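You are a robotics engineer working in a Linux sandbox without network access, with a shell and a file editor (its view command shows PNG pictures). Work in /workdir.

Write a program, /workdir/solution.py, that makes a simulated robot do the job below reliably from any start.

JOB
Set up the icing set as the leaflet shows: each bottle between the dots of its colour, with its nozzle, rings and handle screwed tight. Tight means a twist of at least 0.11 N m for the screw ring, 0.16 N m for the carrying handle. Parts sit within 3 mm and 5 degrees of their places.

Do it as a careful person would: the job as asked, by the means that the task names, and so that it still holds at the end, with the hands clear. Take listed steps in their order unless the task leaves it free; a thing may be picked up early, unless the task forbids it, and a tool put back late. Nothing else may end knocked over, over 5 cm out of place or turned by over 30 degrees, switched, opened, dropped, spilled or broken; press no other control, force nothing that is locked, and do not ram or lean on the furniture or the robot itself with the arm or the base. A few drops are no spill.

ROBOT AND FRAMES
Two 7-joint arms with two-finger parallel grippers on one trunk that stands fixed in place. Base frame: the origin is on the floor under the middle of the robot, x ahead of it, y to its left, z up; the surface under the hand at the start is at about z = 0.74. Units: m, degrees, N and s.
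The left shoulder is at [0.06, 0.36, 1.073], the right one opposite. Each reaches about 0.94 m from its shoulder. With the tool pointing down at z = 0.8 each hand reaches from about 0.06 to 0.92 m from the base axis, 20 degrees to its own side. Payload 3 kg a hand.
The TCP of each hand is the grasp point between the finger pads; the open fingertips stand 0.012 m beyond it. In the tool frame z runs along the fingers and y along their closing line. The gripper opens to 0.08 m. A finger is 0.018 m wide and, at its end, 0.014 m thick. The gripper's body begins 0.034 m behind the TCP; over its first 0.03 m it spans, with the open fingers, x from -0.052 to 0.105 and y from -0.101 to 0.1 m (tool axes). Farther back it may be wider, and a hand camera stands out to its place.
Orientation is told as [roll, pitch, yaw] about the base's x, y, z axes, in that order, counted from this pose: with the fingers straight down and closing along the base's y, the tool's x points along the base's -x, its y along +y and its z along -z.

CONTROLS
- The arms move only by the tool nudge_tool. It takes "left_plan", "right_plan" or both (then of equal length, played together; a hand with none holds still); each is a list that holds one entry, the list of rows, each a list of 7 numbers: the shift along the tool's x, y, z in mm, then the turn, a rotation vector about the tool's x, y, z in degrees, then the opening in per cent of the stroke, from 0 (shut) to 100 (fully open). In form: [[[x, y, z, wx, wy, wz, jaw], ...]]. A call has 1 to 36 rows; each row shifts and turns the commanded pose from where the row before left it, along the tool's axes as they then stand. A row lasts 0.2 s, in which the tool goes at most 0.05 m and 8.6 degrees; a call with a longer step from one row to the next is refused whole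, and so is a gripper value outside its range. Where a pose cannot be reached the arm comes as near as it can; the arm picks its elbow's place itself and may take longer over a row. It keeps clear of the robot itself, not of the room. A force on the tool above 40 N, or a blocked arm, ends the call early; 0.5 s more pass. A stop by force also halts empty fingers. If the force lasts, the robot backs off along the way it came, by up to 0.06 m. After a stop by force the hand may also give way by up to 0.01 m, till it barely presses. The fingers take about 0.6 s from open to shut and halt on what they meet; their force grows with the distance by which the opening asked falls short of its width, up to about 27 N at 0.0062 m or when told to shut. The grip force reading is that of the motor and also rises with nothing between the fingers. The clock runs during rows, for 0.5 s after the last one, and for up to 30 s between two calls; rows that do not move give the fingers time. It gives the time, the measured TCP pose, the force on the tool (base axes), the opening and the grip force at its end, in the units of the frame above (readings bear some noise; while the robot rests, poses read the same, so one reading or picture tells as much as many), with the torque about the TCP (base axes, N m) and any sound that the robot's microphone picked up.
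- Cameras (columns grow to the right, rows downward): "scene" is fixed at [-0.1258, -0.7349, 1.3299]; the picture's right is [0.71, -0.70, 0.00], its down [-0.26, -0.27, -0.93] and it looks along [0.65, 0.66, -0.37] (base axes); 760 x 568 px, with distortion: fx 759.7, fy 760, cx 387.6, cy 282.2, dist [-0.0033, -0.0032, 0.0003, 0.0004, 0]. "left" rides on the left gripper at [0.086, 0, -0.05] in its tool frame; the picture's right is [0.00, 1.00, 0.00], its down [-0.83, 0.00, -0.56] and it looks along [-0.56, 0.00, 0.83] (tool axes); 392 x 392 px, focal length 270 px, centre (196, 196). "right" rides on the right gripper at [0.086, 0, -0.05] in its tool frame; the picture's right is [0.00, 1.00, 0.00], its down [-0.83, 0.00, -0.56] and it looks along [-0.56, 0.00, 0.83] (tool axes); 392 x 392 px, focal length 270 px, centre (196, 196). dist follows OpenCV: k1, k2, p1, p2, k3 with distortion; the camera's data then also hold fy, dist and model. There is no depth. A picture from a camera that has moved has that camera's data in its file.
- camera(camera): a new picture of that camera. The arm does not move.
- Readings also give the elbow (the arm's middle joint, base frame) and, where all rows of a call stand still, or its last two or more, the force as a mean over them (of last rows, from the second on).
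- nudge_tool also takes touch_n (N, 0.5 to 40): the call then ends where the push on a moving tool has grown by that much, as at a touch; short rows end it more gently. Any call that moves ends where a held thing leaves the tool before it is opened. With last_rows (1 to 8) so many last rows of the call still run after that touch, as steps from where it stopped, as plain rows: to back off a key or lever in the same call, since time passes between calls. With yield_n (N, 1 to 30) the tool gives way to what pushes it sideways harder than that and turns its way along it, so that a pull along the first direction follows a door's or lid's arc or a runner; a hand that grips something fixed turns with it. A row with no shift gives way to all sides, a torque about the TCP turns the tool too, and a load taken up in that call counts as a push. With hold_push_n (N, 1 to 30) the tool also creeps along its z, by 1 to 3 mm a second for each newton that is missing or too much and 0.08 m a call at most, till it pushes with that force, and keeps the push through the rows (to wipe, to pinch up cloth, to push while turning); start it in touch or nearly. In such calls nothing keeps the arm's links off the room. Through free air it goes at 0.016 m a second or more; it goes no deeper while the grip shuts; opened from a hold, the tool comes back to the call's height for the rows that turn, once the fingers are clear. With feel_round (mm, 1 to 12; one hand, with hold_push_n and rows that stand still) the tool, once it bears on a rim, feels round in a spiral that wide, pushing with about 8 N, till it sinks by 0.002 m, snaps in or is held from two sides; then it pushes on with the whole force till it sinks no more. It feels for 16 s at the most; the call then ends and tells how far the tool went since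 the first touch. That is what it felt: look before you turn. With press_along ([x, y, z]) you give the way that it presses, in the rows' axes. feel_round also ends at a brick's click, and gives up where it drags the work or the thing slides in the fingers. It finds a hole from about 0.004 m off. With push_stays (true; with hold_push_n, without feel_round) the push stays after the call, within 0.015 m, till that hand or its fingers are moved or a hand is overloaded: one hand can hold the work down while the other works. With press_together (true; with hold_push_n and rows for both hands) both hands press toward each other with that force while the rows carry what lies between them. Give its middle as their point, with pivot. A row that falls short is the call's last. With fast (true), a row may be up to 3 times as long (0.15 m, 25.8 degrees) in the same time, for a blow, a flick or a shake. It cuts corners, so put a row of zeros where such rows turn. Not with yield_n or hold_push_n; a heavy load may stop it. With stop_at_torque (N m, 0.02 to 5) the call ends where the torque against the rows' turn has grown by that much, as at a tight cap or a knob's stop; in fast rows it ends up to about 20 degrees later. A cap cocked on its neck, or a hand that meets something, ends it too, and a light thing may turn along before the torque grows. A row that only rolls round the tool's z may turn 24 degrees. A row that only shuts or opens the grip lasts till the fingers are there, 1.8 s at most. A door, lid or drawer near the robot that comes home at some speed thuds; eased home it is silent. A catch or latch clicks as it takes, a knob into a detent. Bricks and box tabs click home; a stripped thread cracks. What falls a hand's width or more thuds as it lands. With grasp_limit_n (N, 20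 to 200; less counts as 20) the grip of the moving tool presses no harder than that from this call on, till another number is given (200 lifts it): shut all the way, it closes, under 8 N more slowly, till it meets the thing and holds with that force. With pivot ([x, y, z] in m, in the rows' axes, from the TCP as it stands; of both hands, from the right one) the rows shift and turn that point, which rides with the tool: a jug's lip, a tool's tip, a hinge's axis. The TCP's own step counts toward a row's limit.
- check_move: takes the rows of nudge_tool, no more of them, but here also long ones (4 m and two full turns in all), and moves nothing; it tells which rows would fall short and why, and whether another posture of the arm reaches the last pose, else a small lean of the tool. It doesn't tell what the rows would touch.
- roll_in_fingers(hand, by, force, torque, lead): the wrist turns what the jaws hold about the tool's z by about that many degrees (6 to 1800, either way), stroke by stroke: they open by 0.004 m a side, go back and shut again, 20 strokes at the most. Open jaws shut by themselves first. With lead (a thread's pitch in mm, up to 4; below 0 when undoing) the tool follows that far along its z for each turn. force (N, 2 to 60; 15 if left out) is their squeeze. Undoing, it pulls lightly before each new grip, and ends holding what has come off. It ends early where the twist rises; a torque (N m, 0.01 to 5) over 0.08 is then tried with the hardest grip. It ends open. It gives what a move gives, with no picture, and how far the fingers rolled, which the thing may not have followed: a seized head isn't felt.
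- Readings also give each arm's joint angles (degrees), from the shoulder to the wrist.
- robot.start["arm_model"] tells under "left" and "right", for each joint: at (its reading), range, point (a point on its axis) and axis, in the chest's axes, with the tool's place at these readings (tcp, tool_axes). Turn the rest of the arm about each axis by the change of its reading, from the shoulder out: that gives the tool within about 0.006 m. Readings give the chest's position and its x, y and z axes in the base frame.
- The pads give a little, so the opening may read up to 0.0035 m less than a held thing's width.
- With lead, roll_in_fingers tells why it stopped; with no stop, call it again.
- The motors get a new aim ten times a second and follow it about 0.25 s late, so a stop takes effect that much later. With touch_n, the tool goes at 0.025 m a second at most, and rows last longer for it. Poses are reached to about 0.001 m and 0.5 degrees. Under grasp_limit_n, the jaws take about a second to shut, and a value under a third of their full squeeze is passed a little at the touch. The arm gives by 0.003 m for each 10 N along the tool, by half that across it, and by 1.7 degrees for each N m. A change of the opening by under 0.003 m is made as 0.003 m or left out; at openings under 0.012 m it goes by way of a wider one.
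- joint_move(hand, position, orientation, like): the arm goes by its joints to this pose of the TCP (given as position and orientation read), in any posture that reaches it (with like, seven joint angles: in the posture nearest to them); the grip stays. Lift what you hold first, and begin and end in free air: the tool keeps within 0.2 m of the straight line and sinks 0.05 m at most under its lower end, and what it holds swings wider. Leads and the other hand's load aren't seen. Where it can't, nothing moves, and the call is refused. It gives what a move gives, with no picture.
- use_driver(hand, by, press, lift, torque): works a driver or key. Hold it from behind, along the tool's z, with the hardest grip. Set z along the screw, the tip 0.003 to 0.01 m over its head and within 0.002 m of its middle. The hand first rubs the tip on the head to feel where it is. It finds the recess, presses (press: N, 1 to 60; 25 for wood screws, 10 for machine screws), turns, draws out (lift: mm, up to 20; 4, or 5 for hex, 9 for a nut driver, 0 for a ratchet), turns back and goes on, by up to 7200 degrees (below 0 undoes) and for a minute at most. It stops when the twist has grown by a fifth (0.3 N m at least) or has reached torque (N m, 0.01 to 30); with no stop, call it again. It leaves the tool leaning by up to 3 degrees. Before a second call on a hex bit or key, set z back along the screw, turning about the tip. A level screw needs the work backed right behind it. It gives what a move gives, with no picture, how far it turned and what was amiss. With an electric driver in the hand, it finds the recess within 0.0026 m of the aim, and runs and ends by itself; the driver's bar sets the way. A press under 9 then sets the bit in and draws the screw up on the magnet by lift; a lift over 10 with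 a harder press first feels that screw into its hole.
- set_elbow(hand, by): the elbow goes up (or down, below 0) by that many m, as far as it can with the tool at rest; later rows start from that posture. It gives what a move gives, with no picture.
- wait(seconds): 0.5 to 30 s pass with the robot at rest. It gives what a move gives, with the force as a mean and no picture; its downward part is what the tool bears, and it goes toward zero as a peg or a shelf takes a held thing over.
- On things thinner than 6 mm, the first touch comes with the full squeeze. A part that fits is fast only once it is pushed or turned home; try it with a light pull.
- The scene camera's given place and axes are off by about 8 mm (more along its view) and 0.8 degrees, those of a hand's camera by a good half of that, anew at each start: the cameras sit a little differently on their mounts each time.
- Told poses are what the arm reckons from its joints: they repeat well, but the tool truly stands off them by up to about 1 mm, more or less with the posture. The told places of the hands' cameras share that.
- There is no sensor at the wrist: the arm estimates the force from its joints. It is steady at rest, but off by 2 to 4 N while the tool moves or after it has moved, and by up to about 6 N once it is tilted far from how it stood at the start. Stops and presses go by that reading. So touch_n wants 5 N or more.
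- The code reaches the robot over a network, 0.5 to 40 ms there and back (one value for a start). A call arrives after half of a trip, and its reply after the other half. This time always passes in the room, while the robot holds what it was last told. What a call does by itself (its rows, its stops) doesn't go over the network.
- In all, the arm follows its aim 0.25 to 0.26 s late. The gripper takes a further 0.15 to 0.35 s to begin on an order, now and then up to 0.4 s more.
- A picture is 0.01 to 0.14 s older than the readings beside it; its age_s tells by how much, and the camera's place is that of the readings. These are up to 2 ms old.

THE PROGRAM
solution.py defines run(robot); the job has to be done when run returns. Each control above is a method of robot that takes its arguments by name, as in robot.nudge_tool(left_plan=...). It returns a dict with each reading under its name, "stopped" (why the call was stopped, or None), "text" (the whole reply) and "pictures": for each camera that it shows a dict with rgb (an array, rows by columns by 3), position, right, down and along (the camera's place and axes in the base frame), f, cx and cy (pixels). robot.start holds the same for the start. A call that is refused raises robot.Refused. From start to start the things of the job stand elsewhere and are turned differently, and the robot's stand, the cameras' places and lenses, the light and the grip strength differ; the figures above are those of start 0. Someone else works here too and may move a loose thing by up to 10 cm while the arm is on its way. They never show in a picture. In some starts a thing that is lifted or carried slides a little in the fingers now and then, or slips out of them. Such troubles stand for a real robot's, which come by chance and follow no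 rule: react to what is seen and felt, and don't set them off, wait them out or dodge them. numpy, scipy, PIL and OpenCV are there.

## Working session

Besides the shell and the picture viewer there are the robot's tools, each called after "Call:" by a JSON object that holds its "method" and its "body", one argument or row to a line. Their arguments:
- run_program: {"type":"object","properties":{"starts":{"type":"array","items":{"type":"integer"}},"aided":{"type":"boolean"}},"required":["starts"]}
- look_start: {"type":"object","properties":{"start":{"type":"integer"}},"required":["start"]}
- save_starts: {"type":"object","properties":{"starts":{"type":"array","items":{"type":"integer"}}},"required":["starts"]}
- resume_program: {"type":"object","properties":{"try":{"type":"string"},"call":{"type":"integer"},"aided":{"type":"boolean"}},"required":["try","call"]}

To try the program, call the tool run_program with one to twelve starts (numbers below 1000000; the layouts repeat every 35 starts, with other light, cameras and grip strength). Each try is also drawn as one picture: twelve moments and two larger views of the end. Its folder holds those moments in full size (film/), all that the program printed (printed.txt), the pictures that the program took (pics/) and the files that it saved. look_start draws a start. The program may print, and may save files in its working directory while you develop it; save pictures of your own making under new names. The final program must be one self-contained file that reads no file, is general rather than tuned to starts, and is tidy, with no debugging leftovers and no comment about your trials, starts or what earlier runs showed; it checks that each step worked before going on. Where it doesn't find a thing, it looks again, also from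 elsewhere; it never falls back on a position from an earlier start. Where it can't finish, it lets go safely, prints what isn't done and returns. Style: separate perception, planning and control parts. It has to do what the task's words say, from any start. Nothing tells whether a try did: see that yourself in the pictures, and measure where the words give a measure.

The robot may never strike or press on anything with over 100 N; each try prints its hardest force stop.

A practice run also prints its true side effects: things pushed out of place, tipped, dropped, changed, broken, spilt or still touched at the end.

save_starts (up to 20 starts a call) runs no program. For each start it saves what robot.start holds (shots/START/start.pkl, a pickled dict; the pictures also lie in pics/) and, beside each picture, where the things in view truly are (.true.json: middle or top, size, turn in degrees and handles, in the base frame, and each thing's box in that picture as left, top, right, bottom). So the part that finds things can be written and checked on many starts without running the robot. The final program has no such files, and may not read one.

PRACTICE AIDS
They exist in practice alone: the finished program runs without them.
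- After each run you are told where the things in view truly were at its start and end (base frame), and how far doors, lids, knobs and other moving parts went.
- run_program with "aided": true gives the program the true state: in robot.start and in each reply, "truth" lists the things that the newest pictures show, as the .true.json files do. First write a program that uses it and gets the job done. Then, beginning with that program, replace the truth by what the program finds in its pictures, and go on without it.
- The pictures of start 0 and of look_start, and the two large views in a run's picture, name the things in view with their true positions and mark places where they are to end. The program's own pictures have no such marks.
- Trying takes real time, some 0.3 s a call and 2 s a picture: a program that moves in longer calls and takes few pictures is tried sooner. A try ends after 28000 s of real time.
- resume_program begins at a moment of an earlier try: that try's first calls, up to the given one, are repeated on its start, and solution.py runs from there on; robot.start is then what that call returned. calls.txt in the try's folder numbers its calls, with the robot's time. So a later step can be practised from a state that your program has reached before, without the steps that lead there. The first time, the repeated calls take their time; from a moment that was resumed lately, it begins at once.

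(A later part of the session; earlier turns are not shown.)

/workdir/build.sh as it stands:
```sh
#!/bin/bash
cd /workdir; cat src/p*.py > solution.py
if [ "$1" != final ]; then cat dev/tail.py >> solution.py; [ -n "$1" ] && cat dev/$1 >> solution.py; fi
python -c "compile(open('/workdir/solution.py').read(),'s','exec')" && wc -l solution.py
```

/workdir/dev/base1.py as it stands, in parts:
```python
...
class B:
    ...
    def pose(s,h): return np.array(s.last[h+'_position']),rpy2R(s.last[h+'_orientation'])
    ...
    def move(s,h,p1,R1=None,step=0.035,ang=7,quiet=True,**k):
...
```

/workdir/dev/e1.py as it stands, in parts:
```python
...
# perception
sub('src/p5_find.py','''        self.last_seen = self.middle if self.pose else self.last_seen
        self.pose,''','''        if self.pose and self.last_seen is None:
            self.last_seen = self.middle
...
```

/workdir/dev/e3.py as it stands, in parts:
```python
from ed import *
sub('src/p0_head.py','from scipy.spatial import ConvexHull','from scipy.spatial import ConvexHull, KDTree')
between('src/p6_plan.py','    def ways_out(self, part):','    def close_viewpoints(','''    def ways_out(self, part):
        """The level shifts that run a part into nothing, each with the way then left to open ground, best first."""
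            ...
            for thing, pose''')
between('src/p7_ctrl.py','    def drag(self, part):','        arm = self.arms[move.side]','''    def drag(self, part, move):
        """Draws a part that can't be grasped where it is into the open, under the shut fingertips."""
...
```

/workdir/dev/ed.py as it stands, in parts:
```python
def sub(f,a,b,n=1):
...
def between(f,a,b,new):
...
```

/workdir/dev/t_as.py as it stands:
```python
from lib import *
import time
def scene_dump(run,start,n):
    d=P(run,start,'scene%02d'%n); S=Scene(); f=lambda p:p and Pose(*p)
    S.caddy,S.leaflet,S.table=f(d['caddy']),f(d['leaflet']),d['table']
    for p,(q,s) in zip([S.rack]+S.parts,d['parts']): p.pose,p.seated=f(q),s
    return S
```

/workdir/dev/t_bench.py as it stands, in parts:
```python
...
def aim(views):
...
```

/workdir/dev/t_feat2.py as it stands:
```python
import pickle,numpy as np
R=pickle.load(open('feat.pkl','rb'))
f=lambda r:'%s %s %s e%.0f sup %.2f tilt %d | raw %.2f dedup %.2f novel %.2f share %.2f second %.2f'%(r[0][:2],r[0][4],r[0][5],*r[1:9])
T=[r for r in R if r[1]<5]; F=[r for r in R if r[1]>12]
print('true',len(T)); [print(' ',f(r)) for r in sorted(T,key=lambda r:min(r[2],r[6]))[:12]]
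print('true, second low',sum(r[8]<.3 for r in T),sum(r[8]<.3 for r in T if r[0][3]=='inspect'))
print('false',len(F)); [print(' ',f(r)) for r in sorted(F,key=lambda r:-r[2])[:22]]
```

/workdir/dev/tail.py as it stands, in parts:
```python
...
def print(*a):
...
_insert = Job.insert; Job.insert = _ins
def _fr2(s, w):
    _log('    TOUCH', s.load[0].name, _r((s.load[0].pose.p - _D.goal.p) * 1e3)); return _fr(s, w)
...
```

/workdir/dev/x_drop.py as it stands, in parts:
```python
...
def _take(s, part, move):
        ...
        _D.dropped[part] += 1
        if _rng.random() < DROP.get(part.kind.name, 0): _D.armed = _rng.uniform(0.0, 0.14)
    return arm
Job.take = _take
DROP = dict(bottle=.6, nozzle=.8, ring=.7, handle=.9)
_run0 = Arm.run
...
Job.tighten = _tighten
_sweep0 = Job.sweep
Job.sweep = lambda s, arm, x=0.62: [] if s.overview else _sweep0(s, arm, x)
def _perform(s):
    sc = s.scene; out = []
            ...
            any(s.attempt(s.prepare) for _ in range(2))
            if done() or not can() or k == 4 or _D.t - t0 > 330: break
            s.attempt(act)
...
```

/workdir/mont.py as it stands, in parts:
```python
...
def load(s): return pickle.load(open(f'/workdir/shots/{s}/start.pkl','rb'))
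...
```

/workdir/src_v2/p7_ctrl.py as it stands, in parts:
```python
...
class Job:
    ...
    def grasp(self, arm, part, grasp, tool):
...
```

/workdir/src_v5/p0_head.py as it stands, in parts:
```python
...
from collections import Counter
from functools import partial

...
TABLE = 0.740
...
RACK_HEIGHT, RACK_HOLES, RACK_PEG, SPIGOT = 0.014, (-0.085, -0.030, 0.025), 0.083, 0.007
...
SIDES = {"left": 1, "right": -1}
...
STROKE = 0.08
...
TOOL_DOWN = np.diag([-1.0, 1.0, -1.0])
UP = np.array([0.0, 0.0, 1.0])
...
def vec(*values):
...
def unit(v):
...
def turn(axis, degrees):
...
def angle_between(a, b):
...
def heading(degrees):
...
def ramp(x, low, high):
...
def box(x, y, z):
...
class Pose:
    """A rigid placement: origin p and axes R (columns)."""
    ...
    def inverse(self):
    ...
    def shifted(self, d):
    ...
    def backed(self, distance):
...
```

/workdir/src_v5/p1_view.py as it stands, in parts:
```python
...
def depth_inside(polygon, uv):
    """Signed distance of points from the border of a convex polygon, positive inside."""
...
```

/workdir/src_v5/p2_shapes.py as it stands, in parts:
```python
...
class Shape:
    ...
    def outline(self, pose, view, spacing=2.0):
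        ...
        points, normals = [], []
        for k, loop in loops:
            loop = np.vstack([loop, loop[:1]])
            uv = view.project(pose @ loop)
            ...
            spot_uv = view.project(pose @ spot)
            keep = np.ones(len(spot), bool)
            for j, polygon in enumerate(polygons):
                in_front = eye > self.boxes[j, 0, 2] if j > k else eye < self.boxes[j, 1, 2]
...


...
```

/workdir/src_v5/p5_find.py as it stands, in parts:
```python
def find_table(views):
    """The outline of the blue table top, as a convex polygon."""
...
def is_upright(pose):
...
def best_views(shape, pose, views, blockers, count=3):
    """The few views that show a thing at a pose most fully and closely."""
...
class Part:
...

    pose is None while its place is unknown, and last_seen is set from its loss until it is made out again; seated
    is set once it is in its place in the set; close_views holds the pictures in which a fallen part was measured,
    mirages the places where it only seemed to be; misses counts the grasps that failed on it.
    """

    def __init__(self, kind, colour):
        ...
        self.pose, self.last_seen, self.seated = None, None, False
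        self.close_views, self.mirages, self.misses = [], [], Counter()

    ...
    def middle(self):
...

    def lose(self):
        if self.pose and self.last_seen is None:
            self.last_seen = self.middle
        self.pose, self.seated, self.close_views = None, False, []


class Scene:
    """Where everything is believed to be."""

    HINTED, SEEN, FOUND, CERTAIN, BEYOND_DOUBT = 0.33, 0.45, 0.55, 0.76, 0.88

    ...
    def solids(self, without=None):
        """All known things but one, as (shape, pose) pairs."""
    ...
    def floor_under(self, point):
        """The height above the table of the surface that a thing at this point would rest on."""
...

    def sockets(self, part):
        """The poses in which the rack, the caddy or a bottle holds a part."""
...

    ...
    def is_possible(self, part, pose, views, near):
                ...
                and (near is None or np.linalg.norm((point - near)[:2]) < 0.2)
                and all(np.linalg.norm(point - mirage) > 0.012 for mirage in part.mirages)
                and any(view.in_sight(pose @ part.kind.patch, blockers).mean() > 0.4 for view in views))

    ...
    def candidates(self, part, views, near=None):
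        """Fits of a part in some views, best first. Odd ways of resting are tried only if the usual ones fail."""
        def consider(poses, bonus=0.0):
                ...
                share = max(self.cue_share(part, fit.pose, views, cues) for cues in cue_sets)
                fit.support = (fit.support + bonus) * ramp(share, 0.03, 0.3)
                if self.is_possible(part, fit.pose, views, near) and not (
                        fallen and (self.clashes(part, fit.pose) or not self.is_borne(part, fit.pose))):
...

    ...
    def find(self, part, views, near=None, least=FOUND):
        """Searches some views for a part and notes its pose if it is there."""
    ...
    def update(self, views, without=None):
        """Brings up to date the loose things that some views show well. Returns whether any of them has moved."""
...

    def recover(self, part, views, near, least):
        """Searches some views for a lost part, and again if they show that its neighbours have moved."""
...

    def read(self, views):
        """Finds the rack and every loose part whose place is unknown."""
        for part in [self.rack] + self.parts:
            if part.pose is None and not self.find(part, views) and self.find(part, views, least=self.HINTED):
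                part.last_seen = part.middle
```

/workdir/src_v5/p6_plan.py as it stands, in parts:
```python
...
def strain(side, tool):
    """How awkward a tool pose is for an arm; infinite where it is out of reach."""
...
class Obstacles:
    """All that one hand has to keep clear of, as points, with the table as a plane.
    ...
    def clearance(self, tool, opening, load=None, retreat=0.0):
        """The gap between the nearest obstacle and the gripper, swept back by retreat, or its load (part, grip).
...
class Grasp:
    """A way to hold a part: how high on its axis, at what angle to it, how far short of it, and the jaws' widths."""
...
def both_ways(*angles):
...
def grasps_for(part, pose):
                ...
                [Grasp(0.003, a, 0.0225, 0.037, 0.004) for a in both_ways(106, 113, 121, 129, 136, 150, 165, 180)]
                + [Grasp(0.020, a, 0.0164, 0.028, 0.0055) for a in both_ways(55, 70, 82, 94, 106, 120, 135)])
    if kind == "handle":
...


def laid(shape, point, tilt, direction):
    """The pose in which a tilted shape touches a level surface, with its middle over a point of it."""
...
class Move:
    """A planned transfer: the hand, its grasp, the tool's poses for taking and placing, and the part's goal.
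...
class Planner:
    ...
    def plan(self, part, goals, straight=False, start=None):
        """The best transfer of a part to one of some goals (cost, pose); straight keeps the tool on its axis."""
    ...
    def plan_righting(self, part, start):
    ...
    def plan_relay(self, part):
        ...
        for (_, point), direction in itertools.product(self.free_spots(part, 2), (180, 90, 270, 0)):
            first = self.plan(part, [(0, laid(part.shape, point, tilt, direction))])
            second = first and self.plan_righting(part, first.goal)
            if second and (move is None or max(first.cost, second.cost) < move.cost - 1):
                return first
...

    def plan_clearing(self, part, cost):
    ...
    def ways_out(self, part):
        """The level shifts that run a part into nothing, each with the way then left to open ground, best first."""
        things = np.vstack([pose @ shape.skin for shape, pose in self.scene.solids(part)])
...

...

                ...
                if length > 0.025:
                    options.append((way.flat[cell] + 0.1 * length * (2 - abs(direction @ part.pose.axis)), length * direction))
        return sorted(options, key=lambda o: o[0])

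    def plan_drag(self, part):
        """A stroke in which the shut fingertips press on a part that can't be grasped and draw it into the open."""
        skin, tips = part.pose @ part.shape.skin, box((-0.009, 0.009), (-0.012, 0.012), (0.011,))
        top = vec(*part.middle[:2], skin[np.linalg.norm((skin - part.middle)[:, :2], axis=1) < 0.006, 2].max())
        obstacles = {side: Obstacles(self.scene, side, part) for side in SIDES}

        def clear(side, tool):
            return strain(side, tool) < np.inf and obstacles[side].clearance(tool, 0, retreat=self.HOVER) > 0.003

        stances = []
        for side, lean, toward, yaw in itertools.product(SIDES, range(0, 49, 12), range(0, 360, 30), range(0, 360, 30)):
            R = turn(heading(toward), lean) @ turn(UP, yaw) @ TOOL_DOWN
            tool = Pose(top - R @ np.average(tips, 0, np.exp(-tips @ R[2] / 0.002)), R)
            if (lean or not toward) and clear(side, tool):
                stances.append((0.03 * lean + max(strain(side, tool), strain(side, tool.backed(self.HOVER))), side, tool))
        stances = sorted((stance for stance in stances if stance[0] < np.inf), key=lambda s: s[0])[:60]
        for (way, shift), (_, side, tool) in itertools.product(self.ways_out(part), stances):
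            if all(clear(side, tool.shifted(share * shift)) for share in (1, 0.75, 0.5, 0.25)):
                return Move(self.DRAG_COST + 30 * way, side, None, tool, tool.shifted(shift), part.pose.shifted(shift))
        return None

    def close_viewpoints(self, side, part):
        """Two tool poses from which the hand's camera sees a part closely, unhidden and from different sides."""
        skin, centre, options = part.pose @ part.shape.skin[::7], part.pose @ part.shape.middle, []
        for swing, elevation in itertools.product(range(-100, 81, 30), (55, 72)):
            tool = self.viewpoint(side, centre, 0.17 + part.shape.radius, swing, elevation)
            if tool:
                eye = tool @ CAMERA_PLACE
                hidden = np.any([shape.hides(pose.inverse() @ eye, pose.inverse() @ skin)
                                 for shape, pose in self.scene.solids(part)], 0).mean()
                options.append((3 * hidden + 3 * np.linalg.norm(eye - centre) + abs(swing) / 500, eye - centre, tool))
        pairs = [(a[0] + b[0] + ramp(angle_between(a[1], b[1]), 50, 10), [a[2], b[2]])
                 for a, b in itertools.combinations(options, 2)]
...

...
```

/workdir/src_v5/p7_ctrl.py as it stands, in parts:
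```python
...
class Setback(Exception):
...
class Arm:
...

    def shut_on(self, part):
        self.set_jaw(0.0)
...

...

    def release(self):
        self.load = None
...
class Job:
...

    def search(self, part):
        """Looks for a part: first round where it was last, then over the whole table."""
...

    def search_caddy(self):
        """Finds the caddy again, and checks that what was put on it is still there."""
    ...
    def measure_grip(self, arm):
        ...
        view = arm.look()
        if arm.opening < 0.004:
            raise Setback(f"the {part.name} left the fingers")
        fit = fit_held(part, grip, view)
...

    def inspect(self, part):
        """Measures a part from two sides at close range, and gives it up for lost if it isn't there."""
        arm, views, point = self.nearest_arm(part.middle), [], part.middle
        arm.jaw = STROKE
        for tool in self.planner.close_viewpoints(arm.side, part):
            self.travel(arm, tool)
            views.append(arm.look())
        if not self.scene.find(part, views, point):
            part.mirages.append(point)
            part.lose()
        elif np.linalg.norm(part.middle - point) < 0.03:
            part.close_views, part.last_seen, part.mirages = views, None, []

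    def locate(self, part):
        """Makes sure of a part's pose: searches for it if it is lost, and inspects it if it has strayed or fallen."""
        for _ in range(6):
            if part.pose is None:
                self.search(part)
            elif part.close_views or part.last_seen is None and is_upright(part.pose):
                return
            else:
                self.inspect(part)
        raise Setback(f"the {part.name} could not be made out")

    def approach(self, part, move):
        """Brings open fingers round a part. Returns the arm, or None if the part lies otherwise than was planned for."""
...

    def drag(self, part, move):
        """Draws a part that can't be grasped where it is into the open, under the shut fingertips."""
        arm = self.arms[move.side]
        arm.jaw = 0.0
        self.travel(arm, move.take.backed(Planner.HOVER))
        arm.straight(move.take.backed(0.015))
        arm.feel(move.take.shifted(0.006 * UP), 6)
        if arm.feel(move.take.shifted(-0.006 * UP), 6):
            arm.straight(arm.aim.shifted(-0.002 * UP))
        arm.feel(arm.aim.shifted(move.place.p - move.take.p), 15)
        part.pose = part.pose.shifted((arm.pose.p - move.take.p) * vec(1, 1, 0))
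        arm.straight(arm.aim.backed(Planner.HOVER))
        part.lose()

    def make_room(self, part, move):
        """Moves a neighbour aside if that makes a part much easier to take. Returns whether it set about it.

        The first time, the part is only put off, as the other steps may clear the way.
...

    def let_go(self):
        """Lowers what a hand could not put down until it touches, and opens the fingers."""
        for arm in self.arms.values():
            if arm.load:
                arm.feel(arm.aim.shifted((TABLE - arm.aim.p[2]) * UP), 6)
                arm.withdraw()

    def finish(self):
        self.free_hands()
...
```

```bash
cd /workdir/dev; cat > e4.py <<'E'
from ed import *
# 1 outline: rim points that coincide with the silhouette count once
sub('src/p2_shapes.py','''        for k, loop in loops:
            loop = np.vstack''','''        for index, (k, loop) in enumerate(loops):
            loop = np.vstack''')
sub('src/p2_shapes.py','''            keep = np.ones(len(spot), bool)
''','''            keep = (index < len(polygons)) | (depth_inside(polygons[k], spot_uv) > 0.7)
''')
sub('src/p5_find.py','''                fit.support = (fit.support + bonus) * ramp(share, 0.03, 0.3)
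''','''                witnesses = len(best_views(part.shape, fit.pose, views, self.solids(part)))
                fit.support = (fit.support + bonus) * ramp(share, 0.03, 0.3) * (0.75 if fallen and witnesses < 2 else 1)
''')
# 2 search
sub('src/p5_find.py','''                and all(np.linalg.norm(point - mirage) > 0.012 for mirage in part.mirages)
''','')
sub('src/p5_find.py','''    pose is None while its place is unknown, and last_seen is set from its loss until it is made out again; seated
    is set once it is in its place in the set; close_views holds the pictures in which a fallen part was measured,
    mirages the places where it only seemed to be; misses counts the grasps that failed on it.
''','''    pose is None while its place is unknown, and last_seen then tells where to look first; seated is set once it
    is in its place in the set; close_views holds the pictures in which a fallen part was measured; misses counts
    the grasps that failed on it.
''')
sub('src/p5_find.py','self.close_views, self.mirages, self.misses = [], [], Counter()','self.close_views, self.misses = [], Counter()')
sub('src/p5_find.py','''        if self.pose and self.last_seen is None:
            self.last_seen = self.middle
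        self.pose,''','''        self.last_seen = self.middle if self.pose else self.last_seen
        self.pose,''')
between('src/p5_find.py','    def recover(self','    def read(','''    def sightings(self, part, views, near):
        """Fits of a lost part in some views, made anew if the views show that its neighbours have moved."""
        fits = self.candidates(part, views, near)
        part.pose = fits[0].pose if fits and fits[0].support > self.FOUND else None
        moved, part.pose = self.update(views, part), None
        return self.candidates(part, views, near) if moved else fits

''')
s=open('/workdir/src/p5_find.py').read(); i=s.index('    def read(')
open('/workdir/src/p5_find.py','w').write(s[:i]+'''    def read(self, views):
        """Finds the rack and every loose part, or at least a hint of where it may be."""
        for part in [self.rack] + self.parts:
            for fit in self.candidates(part, views)[:1]:
                part.pose = fit.pose if fit.support > self.HINTED else None
                if fit.support < self.FOUND and part is not self.rack:
                    part.lose()
''')
between('src/p7_ctrl.py','    def search(self, part):','    def search_caddy(','''    def look_for(self, part):
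        """Yields ever more views in which to seek a lost part: (views, the point it is near, the support to ask)."""
        near = part.last_seen
        for views in () if near is None else self.look_round(near):
            yield views, near, Scene.FOUND
        for x, least in ((0.62, Scene.SEEN), (0.48, Scene.HINTED), (0.76, Scene.HINTED)):
            views = [view for arm in self.arms.values() for view in self.sweep(arm, x)]
            self.scene.table = find_table(self.overview + views)
            yield views, None, least

    def search(self, part):
        """Looks for a lost part, and inspects the likeliest sightings until one is borne out."""
        fits, inspected = [], []
        for views, near, least in self.look_for(part):
            fits = sorted(fits + self.scene.sightings(part, views, near), key=lambda fit: -fit.support)
            fresh = (fit for fit in fits if fit.support > least
                     and all(np.linalg.norm(fit.pose @ part.kind.middle - point) > 0.02 for point in inspected))
            for fit in itertools.islice(fresh, 3):
                part.pose = fit.pose
                inspected.append(part.middle)
                if self.inspect(part):
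                    return
        part.last_seen = None
        raise Setback(f"the {part.name} was not found")

''')
between('src/p7_ctrl.py','    def inspect(self, part):','    def approach(','''    def inspect(self, part):
        """Measures a part from two sides at close range. Returns False, and gives it up for lost, if it isn't there."""
        for _ in range(3):
            arm, views, point = self.nearest_arm(part.middle), [], part.middle
            arm.jaw = STROKE
            for tool in self.planner.close_viewpoints(arm.side, part):
                self.travel(arm, tool)
                views.append(arm.look())
            if not self.scene.find(part, views, point):
                break
            if np.linalg.norm(part.middle - point) < 0.03:
                part.close_views = views
                return True
        part.lose()
        return False

    def locate(self, part):
        """Makes sure of a part's pose: inspects it if it has fallen over, and searches for it if it is lost."""
        if part.pose and not part.close_views and not is_upright(part.pose):
            self.inspect(part)
        if part.pose is None:
            self.search(part)

''')
# 3 slid grip
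between('src/p7_ctrl.py','    def shut_on(self, part):','    def release(','''    def grips(self):
        """Whether the fingers stand as far apart as the grasp needs."""
        return abs(self.opening - self.grasp.width) < 0.004

    def shut_on(self, part):
        self.set_jaw(0.0)
        if not self.grips():
            part.lose()
            raise Setback(f"the fingers did not close on the {part.name}")
        grip = self.pose.inverse() @ part.pose
        self.load = part, grip.shifted(vec(0, -(grip @ (self.grasp.height * UP))[1], 0))
        self.origin, part.close_views = (self.pose, part.pose), []

    def check_hold(self):
        """Shuts the fingers again, and gives the part up unless they still hold it as they did."""
        self.set_jaw(0.0)
        if not self.grips():
            self.give_up()

    def give_up(self):
        """Lowers whatever is left in the fingers until it touches, and counts the part as lost."""
        if self.opening > 0.004:
            self.feel(self.aim.shifted((TABLE - self.aim.p[2]) * UP), 6)
        self.load[0].lose()
        self.load = None

''')
sub('src/p7_ctrl.py','''        if arm.opening < 0.004:
            raise Setback(f"the {part.name} left''','''        if not arm.grips():
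            raise Setback(f"the {part.name} left''')
between('src/p7_ctrl.py','    def let_go(self):','    def finish(','''    def let_go(self):
        """Lets go of what a hand could not put down in a proper place."""
        for arm in self.arms.values():
            if arm.load:
                arm.give_up()
                arm.withdraw()

''')
# 4 grasps, lay
sub('src/p6_plan.py','''                + [Grasp(0.020, a, 0.0164, 0.028, 0.0055) for a in both_ways(55, 70, 82, 94, 106, 120, 135)])''',
'''                + [Grasp(0.018, a, 0.0164, 0.028, short) for short in (0.0055, 0.009)
                   for a in both_ways(55, 70, 82, 94, 106, 120, 135)])''')
sub('src/p6_plan.py','''            first = self.plan(part, [(0, laid(part.shape, point, tilt, direction))])
            second = first and self.plan_righting(part, first.goal)
''','''            goal = laid(part.shape, point, tilt, direction)
            first = self.plan(part, [(0, goal.shifted(0.004 * UP))])
            second = first and self.plan_righting(part, goal)
''')
# 5 push
sub('src/p6_plan.py','''        """A stroke in which the shut fingertips press on a part that can't be grasped and draw it into the open."""
''','''        """A stroke of the shut fingertips that brings a part that can't be grasped into the open.

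        They press on its top and draw it. On the rack, which would slide along with it, they push it from behind.
        """
''')
sub('src/p6_plan.py','''            if all(clear(side, tool.shifted(share * shift)) for share in (1, 0.75, 0.5, 0.25)):
                return Move(self.DRAG_COST + 30 * way, side, None, tool, tool.shifted(shift), part.pose.shifted(shift))
''','''            first, last = tool.p, tool.p + shift
            if self.scene.is_on_rack(part):
                first, last = (point + (TABLE + RACK_HEIGHT + 0.003 - top[2]) * UP for point in (first, last))
                first = first - unit(shift) * (((top - skin) @ unit(shift)).max() + 0.028)
            if all(clear(side, Pose(point, tool.R)) for point in np.linspace(first, last, 6)):
                return Move(self.DRAG_COST + 30 * way, side, None, Pose(first, tool.R), Pose(last, tool.R),
                            part.pose.shifted(shift))
''')
sub('src/p5_find.py','''    def sockets(self, part):''','''    def is_on_rack(self, part):
        return self.floor_under(part.pose @ part.shape.middle) == RACK_HEIGHT

    def sockets(self, part):''')
between('src/p7_ctrl.py','    def drag(self, part, move):','    def make_room(','''    def drag(self, part, move):
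        """Draws or pushes a part that can't be grasped where it is into the open, with the shut fingertips."""
        arm = self.arms[move.side]
        arm.jaw = 0.0
        self.travel(arm, move.take.backed(Planner.HOVER))
        arm.straight(move.take.backed(0.02))
        if self.scene.is_on_rack(part):
            if arm.feel(move.take, 6):
                arm.straight(arm.aim.shifted(0.002 * UP))
        elif arm.feel(move.take.shifted(0.006 * UP), 6) or arm.feel(move.take.shifted(-0.006 * UP), 6):
            arm.straight(arm.aim.shifted(-0.002 * UP))
        arm.feel(arm.aim.shifted(move.place.p - move.take.p), 15)
        arm.straight(arm.aim.backed(Planner.HOVER))
        part.pose = move.goal
        part.lose()

''')
sub('dev/tail.py','''def _fr2''','''def _fr2''')
sub('dev/x_drop.py','''_sweep0 = Job.sweep
Job.sweep = lambda s, arm, x=0.62: [] if s.overview else _sweep0(s, arm, x)
''','')
E
python e4.py; export OMP_NUM_THREADS=1 OPENBLAS_NUM_THREADS=1; cat > t_pl.py <<'E'
from t_as import *
d=lambda m:m and (m.side,round(m.cost,1),m.grasp and m.grasp.key,m.take.p.round(3).tolist(),(m.place.p-m.take.p).round(3).tolist(),int(angle_between(m.take.axis,-UP)))
for a in sys.argv[1:]:
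    run,st,dump,idx=map(int,a.split(':')); S=scene_dump(run,st,dump); part=S.parts[idx]; Pl=Planner(S); t0=time.time()
    print(a,part.middle.round(3),d(Pl.plan_relay(part)),'%.0fs'%(time.time()-t0)); t0=time.time(); print('    ',d(Pl.plan_drag(part)),'%.0fs'%(time.time()-t0))
E
python t_pl.py 18:21:26:8 18:21:30:8 18:21:31:8 18:21:34:8 18:24:14:7; time python t_feat.py; python t_feat2.py | cut -c1-75
```

```text
18:21:26:8 [0.777 0.007 0.764] ('right', np.float64(4.2), (0.018, -82, 0.028, 0.009), [0.775, 0.008, 0.773], [-0.337, 0.054, -0.011], 9) 8s
     ('left', np.float64(12.6), None, [0.821, 0.026, 0.772], [-0.167, -0.045, 0.0], 24) 2s
18:21:30:8 [ 0.695 -0.043  0.764] ('right', np.float64(3.2), (0.018, -70, 0.028, 0.0055), [0.695, -0.043, 0.769], [-0.256, 0.103, -0.012], 4) 8s
     ('right', np.float64(12.5), None, [0.72, -0.0, 0.768], [-0.095, -0.165, 0.0], 0) 3s
18:21:31:8 [ 0.696 -0.044  0.762] ('right', np.float64(3.0), (0.018, -82, 0.028, 0.009), [0.696, -0.045, 0.771], [-0.257, 0.106, -0.01], 4) 8s
     ('right', np.float64(12.5), None, [0.721, -0.0, 0.768], [-0.1, -0.173, 0.0], 0) 2s
18:21:34:8 [ 0.626 -0.168  0.763] ('right', np.float64(3.1), (0.018, 106, 0.028, 0.009), [0.626, -0.173, 0.771], [-0.183, 0.233, -0.009], 31) 7s
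     ('right', np.float64(12.3), None, [0.607, -0.209, 0.77], [0.033, 0.123, 0.0], 11) 3s
18:24:14:7 [0.784 0.066 0.762] None 8s
     None 42s
126
true 110
  (17, 16) silver nozzle [49, 50, 51, 52] e3 sup 0.35 tilt 105 | raw 0.34 d
  (17, 14) silver nozzle [150, 151] e1 sup 0.53 tilt 0 | raw 0.51 dedup 0.5
  (17, 16) silver nozzle [49, 50] e1 sup 0.53 tilt 101 | raw 0.58 dedup 0.5
  (18, 23) silver nozzle [40, 41] e2 sup 0.58 tilt 106 | raw 0.57 dedup 0.5
  (18, 22) silver nozzle [90, 91] e1 sup 0.62 tilt 105 | raw 0.54 dedup 0.5
  (18, 23) silver nozzle [42, 43] e1 sup 0.60 tilt 105 | raw 0.60 dedup 0.6
  (18, 19) gold nozzle [45, 46] e1 sup 0.63 tilt 179 | raw 0.67 dedup 0.66 
  (18, 19) silver nozzle [62, 63] e1 sup 0.65 tilt 103 | raw 0.65 dedup 0.6
  (18, 19) silver nozzle [64, 65] e1 sup 0.65 tilt 105 | raw 0.66 dedup 0.6
  (18, 19) silver nozzle [75, 76] e1 sup 0.68 tilt 105 | raw 0.68 dedup 0.6
  (17, 16) silver nozzle [53, 54] e1 sup 0.68 tilt 105 | raw 0.68 dedup 0.6
  (18, 24) gold nozzle [50, 51] e2 sup 0.68 tilt 94 | raw 0.71 dedup 0.72 n
true, second low 0 0
false 167
  (17, 14) silver nozzle [152, 153] e18 sup 0.60 tilt 122 | raw 0.64 dedup 
  (18, 22) pink bottle [13, 14] e20 sup 0.58 tilt 88 | raw 0.58 dedup 0.60 
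  (18, 17) green bottle [22, 23] e19 sup 0.53 tilt 90 | raw 0.53 dedup 0.54
  (18, 17) green bottle [16, 17] e19 sup 0.52 tilt 87 | raw 0.52 dedup 0.54
  (17, 14) silver nozzle [150, 151] e227 sup 0.52 tilt 107 | raw 0.51 dedup
  (18, 22) ring [134, 135] e403 sup 0.51 tilt 90 | raw 0.51 dedup 0.46 nove
  (18, 22) gold nozzle [53, 54] e14 sup 0.50 tilt 102 | raw 0.47 dedup 0.48
  (17, 14) silver nozzle [150, 151] e214 sup 0.49 tilt 106 | raw 0.49 dedup
  (18, 22) ring [128, 129] e403 sup 0.48 tilt 90 | raw 0.50 dedup 0.46 nove
  (18, 22) ring [128, 129, 130, 131] e481 sup 0.46 tilt 97 | raw 0.32 dedup
  (17, 14) silver nozzle [150, 151] e67 sup 0.45 tilt 96 | raw 0.49 dedup 0
  (18, 24) gold nozzle [48, 49] e13 sup 0.45 tilt 106 | raw 0.45 dedup 0.46
  (18, 23) silver nozzle [40, 41] e22 sup 0.43 tilt 0 | raw 0.43 dedup 0.43
  (18, 21) ring [114, 115] e175 sup 0.43 tilt 90 | raw 0.44 dedup 0.47 nove
  (18, 22) silver nozzle [88, 89] e13 sup 0.43 tilt 0 | raw 0.43 dedup 0.44
  (18, 22) ring [128, 129, 130, 131] e428 sup 0.42 tilt 89 | raw 0.42 dedup
  (18, 22) ring [120, 121, 122, 123] e429 sup 0.42 tilt 89 | raw 0.42 dedup
  (18, 22) ring [126, 127] e408 sup 0.42 tilt 90 | raw 0.57 dedup 0.55 nove
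  (18, 22) ring [112, 113] e414 sup 0.42 tilt 92 | raw 0.59 dedup 0.54 nove
  (18, 22) ring [120, 121, 122, 123] e480 sup 0.42 tilt 97 | raw 0.33 dedup
  (18, 22) blue nozzle [59, 60] e12 sup 0.41 tilt 0 | raw 0.41 dedup 0.42 n
  (18, 22) ring [93, 94] e87 sup 0.41 tilt 0 | raw 0.41 dedup 0.40 novel 0.
real	4m8.276s
user	8m2.705s
sys	0m5.012s
```

```bash
cd /workdir/dev; sed -i 's/HINTED, SEEN, FOUND, CERTAIN, BEYOND_DOUBT = 0.33, 0.45, 0.55/HINTED, SEEN, FOUND, CERTAIN, BEYOND_DOUBT = 0.33, 0.45, 0.5/' ../src/p5_find.py; python t_st.py 18:24:14:7; python - <<'E'
from t_as import *
S=scene_dump(18,24,14); part=S.parts[7]; Pl=Planner(S); t0=time.time()
o=Pl.plan_clearing(part,np.inf); print(o and o.name,time.time()-t0)
S.parts[8].pose=None; m=Pl.plan_relay(part); print(m and (m.cost,m.grasp.key)); print(S.leaflet.inverse()@part.middle)
E
```

```text
18 24 14 [0.784 0.066 0.762] [-0.97  0.25 -0.07]
   left 18/82:(-0.6, 0.3, 15.0) 18/70:(1.8, 1.1, 25.0) 18/82:(0.9, 0.3, 15.0)
   right 18/82:(-0.6, 2.1, 15.0) 18/55:(0.7, 0.8, 40.0) 18/70:(1.8, 0.7, 25.0) 18/82:(0.9, 1.9, 15.0)
blue nozzle 73.13425254821777
None
[ 0.02252036 -0.3060844   0.02169703]
```

```bash
cd /workdir/dev; cat > e5.py <<'E'
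from ed import *
sub('src/p0_head.py','from functools import partial','from functools import cache, partial')
between('src/p6_plan.py','''        skin, tips = part.pose @ part.shape.skin, box''','    def close_viewpoints(','''        skin, tips = part.pose @ part.shape.skin, box((-0.009, 0.009), (-0.012, 0.012), (0.011,))
        top = vec(*part.middle[:2], skin[np.linalg.norm((skin - part.middle)[:, :2], axis=1) < 0.006, 2].max())
        pushed = self.scene.is_on_rack(part)
        at_start, on_way = ({side: Obstacles(self.scene, side, without) for side in SIDES}
                            for without in (None if pushed else part, part))

        def clear(side, tool, obstacles):
            return strain(side, tool) < np.inf and obstacles[side].clearance(tool, 0, retreat=self.HOVER) > 0.003

        @cache
        def stances(*point):
            options = []
            for side, lean, toward, yaw in itertools.product(SIDES, range(0, 49, 12), *[range(0, 360, 30)] * 2):
                R = turn(heading(toward), lean) @ turn(UP, yaw) @ TOOL_DOWN
                tool = Pose(point - R @ np.average(tips, 0, np.exp(-tips @ R[2] / 0.002)), R)
                if (lean or not toward) and clear(side, tool, at_start) and strain(side, tool.backed(self.HOVER)) < 4:
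                    options.append((0.03 * lean + strain(side, tool), side, tool))
            return sorted(options, key=lambda o: o[0])[:40]

        for way, direction, length in self.ways_out(part):
            run_up = pushed * (((top - skin) @ direction).max() + 0.026)
            first = vec(*top[:2], TABLE + RACK_HEIGHT + 0.003) - run_up * direction if pushed else top
            for _, side, tool in stances(*first):
                stroke = [tool.shifted(share * (run_up + length) * direction) for share in (1, 0.8, 0.6, 0.4, 0.2)]
                if all(clear(side, pose, on_way) for pose in stroke):
                    return Move(self.DRAG_COST + 30 * way, side, None, tool, stroke[0],
                                part.pose.shifted(length * direction))
        return None

''')
sub('src/p6_plan.py','''                    options.append((way.flat[cell] + 0.1 * length * (2 - abs(direction @ part.pose.axis)), length * direction))
''','''                    effort = 0.1 * length * (2 - abs(direction @ part.pose.axis))
                    options.append((way.flat[cell] + effort, direction, length))
''')
sub('src/p6_plan.py','''"""The level shifts that run a part into nothing, each with the way then left to open ground, best first."""''','''"""The level strokes that run a part into nothing, as (way then left to open ground, direction, length)."""''')
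E
python e5.py; python --version; python t_pl.py 18:21:26:8 18:24:14:7; cd ..; ./build.sh x_drop.py
```

```text
Python 3.13.15
18:21:26:8 [0.777 0.007 0.764] ('right', np.float64(4.2), (0.018, -82, 0.028, 0.009), [0.775, 0.008, 0.773], [-0.337, 0.054, -0.011], 9) 9s
     ('right', np.float64(12.5), None, [0.816, 0.03, 0.771], [-0.151, -0.087, 0.0], 36) 2s
18:24:14:7 [0.784 0.066 0.762] None 9s
     ('left', np.float64(13.3), None, [0.831, 0.087, 0.77], [-0.134, -0.077, 0.0], 11) 3s
2362 solution.py
```

```bash
cd /workdir; sed -i 's/_rng.uniform(0.0, 0.14)/_rng.uniform(0.04, 0.26)/; s/DROP = dict(bottle=.6, nozzle=.8, ring=.7, handle=.9)/DROP = dict(bottle=.5, nozzle=.8, ring=.8, handle=.9)/; s/_D.t - t0 > 330/_D.t - t0 > 500/' dev/x_drop.py; ./build.sh x_drop.py
```

```text
2362 solution.py
```

Call:
{"method": "run_program", "body": {
  "starts": [28,29,30,31,32,34],
  "aided": true
}}

```text
start 28: the program ran to its end; ended at 1511 s after 582 calls; force stops 4, the hardest at 53 N; side effects: none; picture: runs/019_start28/film.png
truly, at the start (base frame, m): marble caddy middle [0.694, 0.017, 0.764], turned 179.0 degrees; chocolate icing bottle middle [0.692, 0.36, 0.789], turned -107.0 degrees; silver star nozzle middle [0.837, -0.27, 0.767], turned -89.0 degrees; pink icing bottle middle [0.753, 0.155, 0.789], turned -71.0 degrees; gold round nozzle middle [0.836, -0.16, 0.767], turned -89.0 degrees; green icing bottle middle [0.653, 0.226, 0.789], turned -18.0 degrees; blue leaf nozzle middle [0.836, -0.215, 0.767], turned -89.0 degrees; screw ring middle [0.707, -0.113, 0.747], turned -94.0 degrees; screw ring middle [0.628, -0.159, 0.747], turned -78.0 degrees; screw ring middle [0.761, -0.222, 0.747], turned -60.0 degrees; carrying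 handle middle [0.837, -0.328, 0.824], turned -89.0 degrees; nozzle rack middle [0.837, -0.245, 0.753], turned -89.0 degrees
truly, at the end (base frame, m): marble caddy middle [0.694, 0.017, 0.764], turned 179.0 degrees; chocolate icing bottle middle [0.46, 0.02, 0.789], turned -180.0 degrees; silver star nozzle middle [0.836, -0.27, 0.767], turned -89.0 degrees; pink icing bottle middle [0.72, -0.003, 0.797], turned 151.0 degrees; gold round nozzle middle [0.835, -0.16, 0.767], turned -89.0 degrees; green icing bottle middle [0.646, -0.01, 0.799], turned -60.0 degrees; blue leaf nozzle middle [0.646, -0.01, 0.861], turned 105.0 degrees; screw ring middle [0.646, -0.01, 0.852], turned -94.0 degrees; screw ring middle [0.48, 0.181, 0.747], turned -39.0 degrees; screw ring middle [0.761, -0.222, 0.747], turned -60.0 degrees; carrying handle middle [0.694, 0.017, 0.85], turned -55.0 degrees
1511 Not done: pink bottle; chocolate bottle; gold nozzle; silver nozzle; ring pink; ring chocolate.
sim 1511 real 2053 calls 582 views 174

start 29: the program ran to its end; ended at 1057 s after 482 calls; force stops 0; side effects: none; picture: runs/019_start29/film.png
truly, at the start (base frame, m): marble caddy middle [0.494, 0.111, 0.764], turned 91.0 degrees; chocolate icing bottle middle [0.609, 0.377, 0.789], turned -109.0 degrees; silver star nozzle middle [0.691, -0.168, 0.767], turned -99.0 degrees; pink icing bottle middle [0.644, 0.303, 0.789], turned 175.0 degrees; gold round nozzle middle [0.708, -0.06, 0.767], turned -99.0 degrees; green icing bottle middle [0.529, 0.274, 0.789], turned -5.0 degrees; blue leaf nozzle middle [0.7, -0.114, 0.767], turned -99.0 degrees; screw ring middle [0.639, 0.02, 0.747], turned -86.0 degrees; screw ring middle [0.549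, -0.1, 0.747], turned -85.0 degrees; screw ring middle [0.564, -0.222, 0.747], turned 118.0 degrees; carrying handle middle [0.683, -0.226, 0.824], turned -99.0 degrees; icing set leaflet middle [0.839, 0.343, 0.873], turned -92.0 degrees; nozzle rack middle [0.695, -0.144, 0.753], turned -99.0 degrees
truly, at the end (base frame, m): marble caddy middle [0.494, 0.111, 0.764], turned 91.0 degrees; chocolate icing bottle middle [0.467, 0.062, 0.799], turned 151.0 degrees; silver star nozzle middle [0.466, 0.062, 0.861], turned -79.0 degrees; pink icing bottle middle [0.549, 0.112, 0.799], turned -89.0 degrees; gold round nozzle middle [0.548, 0.112, 0.861], turned 160.0 degrees; green icing bottle middle [0.465, 0.159, 0.799], turned -59.0 degrees; blue leaf nozzle middle [0.465, 0.16, 0.861], turned 64.0 degrees; screw ring middle [0.549, 0.112, 0.852], turned -88.0 degrees; screw ring middle [0.465, 0.159, 0.852], turned -62.0 degrees; screw ring middle [0.467, 0.062, 0.852], turned 125.0 degrees; carrying handle middle [0.494, 0.111, 0.85], turned -73.0 degrees
1057 The icing set is assembled.
sim 1057 real 1501 calls 482 views 110

start 30: the program ran to its end; ended at 660 s after 281 calls; force stops 0; side effects: none; picture: runs/019_start30/film.png
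truly, at the start (base frame, m): marble caddy middle [0.546, 0.077, 0.764], turned -95.0 degrees; chocolate icing bottle middle [0.681, 0.449, 0.789], turned 65.0 degrees; silver star nozzle middle [0.714, -0.176, 0.767], turned -104.0 degrees; pink icing bottle middle [0.685, 0.226, 0.789], turned -70.0 degrees; gold round nozzle middle [0.74, -0.069, 0.767], turned -104.0 degrees; green icing bottle middle [0.577, 0.234, 0.789], turned 98.0 degrees; blue leaf nozzle middle [0.727, -0.122, 0.767], turned -104.0 degrees; screw ring middle [0.525, -0.074, 0.747], turned -70.0 degrees; screw ring middle [0.536, -0.143, 0.747], turned -128.0 degrees; screw ring middle [0.479, -0.204, 0.747], turned -74.0 degrees; carrying handle middle [0.7, -0.232, 0.824], turned -104.0 degrees; icing set leaflet middle [0.845, 0.284, 0.873], turned -88.0 degrees; nozzle rack middle [0.72, -0.152, 0.753], turned -104.0 degrees
truly, at the end (base frame, m): marble caddy middle [0.546, 0.077, 0.764], turned -95.0 degrees; chocolate icing bottle middle [0.578, 0.123, 0.799], turned -35.0 degrees; silver star nozzle middle [0.578, 0.122, 0.861], turned -71.0 degrees; pink icing bottle middle [0.49, 0.081, 0.799], turned -95.0 degrees; gold round nozzle middle [0.553, -0.025, 0.749], turned -102.0 degrees; green icing bottle middle [0.57, 0.026, 0.799], turned 115.0 degrees; blue leaf nozzle middle [0.57, 0.026, 0.861], turned -56.0 degrees; screw ring middle [0.57, 0.026, 0.852], turned -50.0 degrees; screw ring middle [0.578, 0.123, 0.852], turned 146.0 degrees; screw ring middle [0.479, -0.204, 0.747], turned -74.0 degrees; carrying handle middle [0.546, 0.077, 0.85], turned -69.0 degrees
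660 Not done: gold nozzle; ring pink.
sim 660 real 958 calls 281 views 73

start 31: the program ran to its end; ended at 1160 s after 566 calls; force stops 0; side effects: icing ring green is still touched; picture: runs/019_start31/film.png
truly, at the start (base frame, m): marble caddy middle [0.684, 0.114, 0.764], turned -171.0 degrees; chocolate icing bottle middle [0.806, 0.399, 0.789], turned 94.0 degrees; silver star nozzle middle [0.781, -0.203, 0.767], turned -92.0 degrees; pink icing bottle middle [0.747, 0.32, 0.789], turned -106.0 degrees; gold round nozzle middle [0.784, -0.093, 0.767], turned -92.0 degrees; green icing bottle middle [0.604, 0.292, 0.789], turned -98.0 degrees; blue leaf nozzle middle [0.782, -0.148, 0.767], turned -92.0 degrees; screw ring middle [0.613, -0.037, 0.747], turned -101.0 degrees; screw ring middle [0.68, -0.114, 0.747], turned 51.0 degrees; screw ring middle [0.585, -0.16, 0.747], turned -69.0 degrees; carrying handle middle [0.779, -0.261, 0.824], turned -92.0 degrees; nozzle rack middle [0.781, -0.178, 0.753], turned -92.0 degrees; icing set leaflet middle [0.963, 0.169, 0.873], turned -93.0 degrees
truly, at the end (base frame, m): marble caddy middle [0.684, 0.114, 0.764], turned -171.0 degrees; chocolate icing bottle middle [0.736, 0.094, 0.799], turned 159.0 degrees; silver star nozzle middle [0.735, 0.094, 0.861], turned -124.0 degrees; pink icing bottle middle [0.675, 0.169, 0.799], turned 99.0 degrees; gold round nozzle middle [0.675, 0.168, 0.861], turned -45.0 degrees; green icing bottle middle [0.64, 0.08, 0.799], turned -51.0 degrees; blue leaf nozzle middle [0.64, 0.079, 0.861], turned -58.0 degrees; screw ring middle [0.675, 0.169, 0.852], turned 86.0 degrees; screw ring middle [0.64, 0.08, 0.852], turned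 86.0 degrees; screw ring middle [0.517, -0.075, 1.001], turned -39.0 degrees; carrying handle middle [0.48, 0.019, 0.81], turned -48.0 degrees; nozzle rack middle [0.787, -0.183, 0.753], turned -91.0 degrees
1160 Not done: ring chocolate; handle.
sim 1160 real 1706 calls 566 views 120

start 32: the program ran to its end; ended at 1502 s after 640 calls; force stops 0; side effects: none; picture: runs/019_start32/film.png
truly, at the start (base frame, m): marble caddy middle [0.57, 0.122, 0.764], turned -177.0 degrees; chocolate icing bottle middle [0.632, 0.407, 0.789], turned -94.0 degrees; silver star nozzle middle [0.739, -0.131, 0.767], turned -62.0 degrees; pink icing bottle middle [0.671, 0.284, 0.789], turned -96.0 degrees; gold round nozzle middle [0.687, -0.034, 0.767], turned -62.0 degrees; green icing bottle middle [0.59, 0.325, 0.789], turned 83.0 degrees; blue leaf nozzle middle [0.713, -0.082, 0.767], turned -62.0 degrees; screw ring middle [0.427, 0.098, 0.747], turned -88.0 degrees; screw ring middle [0.499, -0.106, 0.747], turned -105.0 degrees; screw ring middle [0.533, -0.012, 0.747], turned -6.0 degrees; carrying handle middle [0.766, -0.182, 0.824], turned -62.0 degrees; nozzle rack middle [0.727, -0.109, 0.753], turned -62.0 degrees; icing set leaflet middle [0.844, 0.346, 0.873], turned -97.0 degrees
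truly, at the end (base frame, m): marble caddy middle [0.618, 0.096, 0.764], turned -177.0 degrees; pink icing bottle middle [0.615, 0.151, 0.799], turned -175.0 degrees; green icing bottle middle [0.572, 0.066, 0.799], turned 34.0 degrees; carrying handle middle [0.42, -0.02, 0.81], turned 66.0 degrees
1502 Not done: ring pink; handle.
sim 1502 real 2137 calls 640 views 162

start 34: the program ran to its end; ended at 1084 s after 481 calls; force stops 0; side effects: none; picture: runs/019_start34/film.png
truly, at the start (base frame, m): marble caddy middle [0.52, 0.224, 0.764], turned 179.0 degrees; chocolate icing bottle middle [0.562, 0.498, 0.789], turned -85.0 degrees; silver star nozzle middle [0.743, 0.035, 0.767], turned -81.0 degrees; pink icing bottle middle [0.727, 0.382, 0.789], turned 109.0 degrees; gold round nozzle middle [0.727, 0.144, 0.767], turned -81.0 degrees; green icing bottle middle [0.745, 0.276, 0.789], turned -99.0 degrees; blue leaf nozzle middle [0.735, 0.09, 0.767], turned -81.0 degrees; screw ring middle [0.64, 0.081, 0.747], turned -107.0 degrees; screw ring middle [0.542, 0.066, 0.747], turned -90.0 degrees; screw ring middle [0.656, -0.087, 0.747], turned -79.0 degrees; carrying handle middle [0.752, -0.022, 0.824], turned -81.0 degrees
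truly, at the end (base frame, m): marble caddy middle [0.52, 0.224, 0.764], turned 179.0 degrees; chocolate icing bottle middle [0.568, 0.195, 0.799], turned -120.0 degrees; silver star nozzle middle [0.568, 0.195, 0.861], turned -113.0 degrees; pink icing bottle middle [0.522, 0.279, 0.799], turned 89.0 degrees; gold round nozzle middle [0.522, 0.279, 0.861], turned -139.0 degrees; green icing bottle middle [0.471, 0.197, 0.799], turned 29.0 degrees; blue leaf nozzle middle [0.472, 0.197, 0.861], turned -83.0 degrees; screw ring middle [0.471, 0.197, 0.852], turned 83.0 degrees; screw ring middle [0.522, 0.279, 0.852], turned -105.0 degrees; screw ring middle [0.568, 0.195, 0.852], turned -27.0 degrees; carrying handle middle [0.52, 0.224, 0.85], turned -51.0 degrees
1084 The icing set is assembled.
sim 1084 real 1609 calls 481 views 119
```

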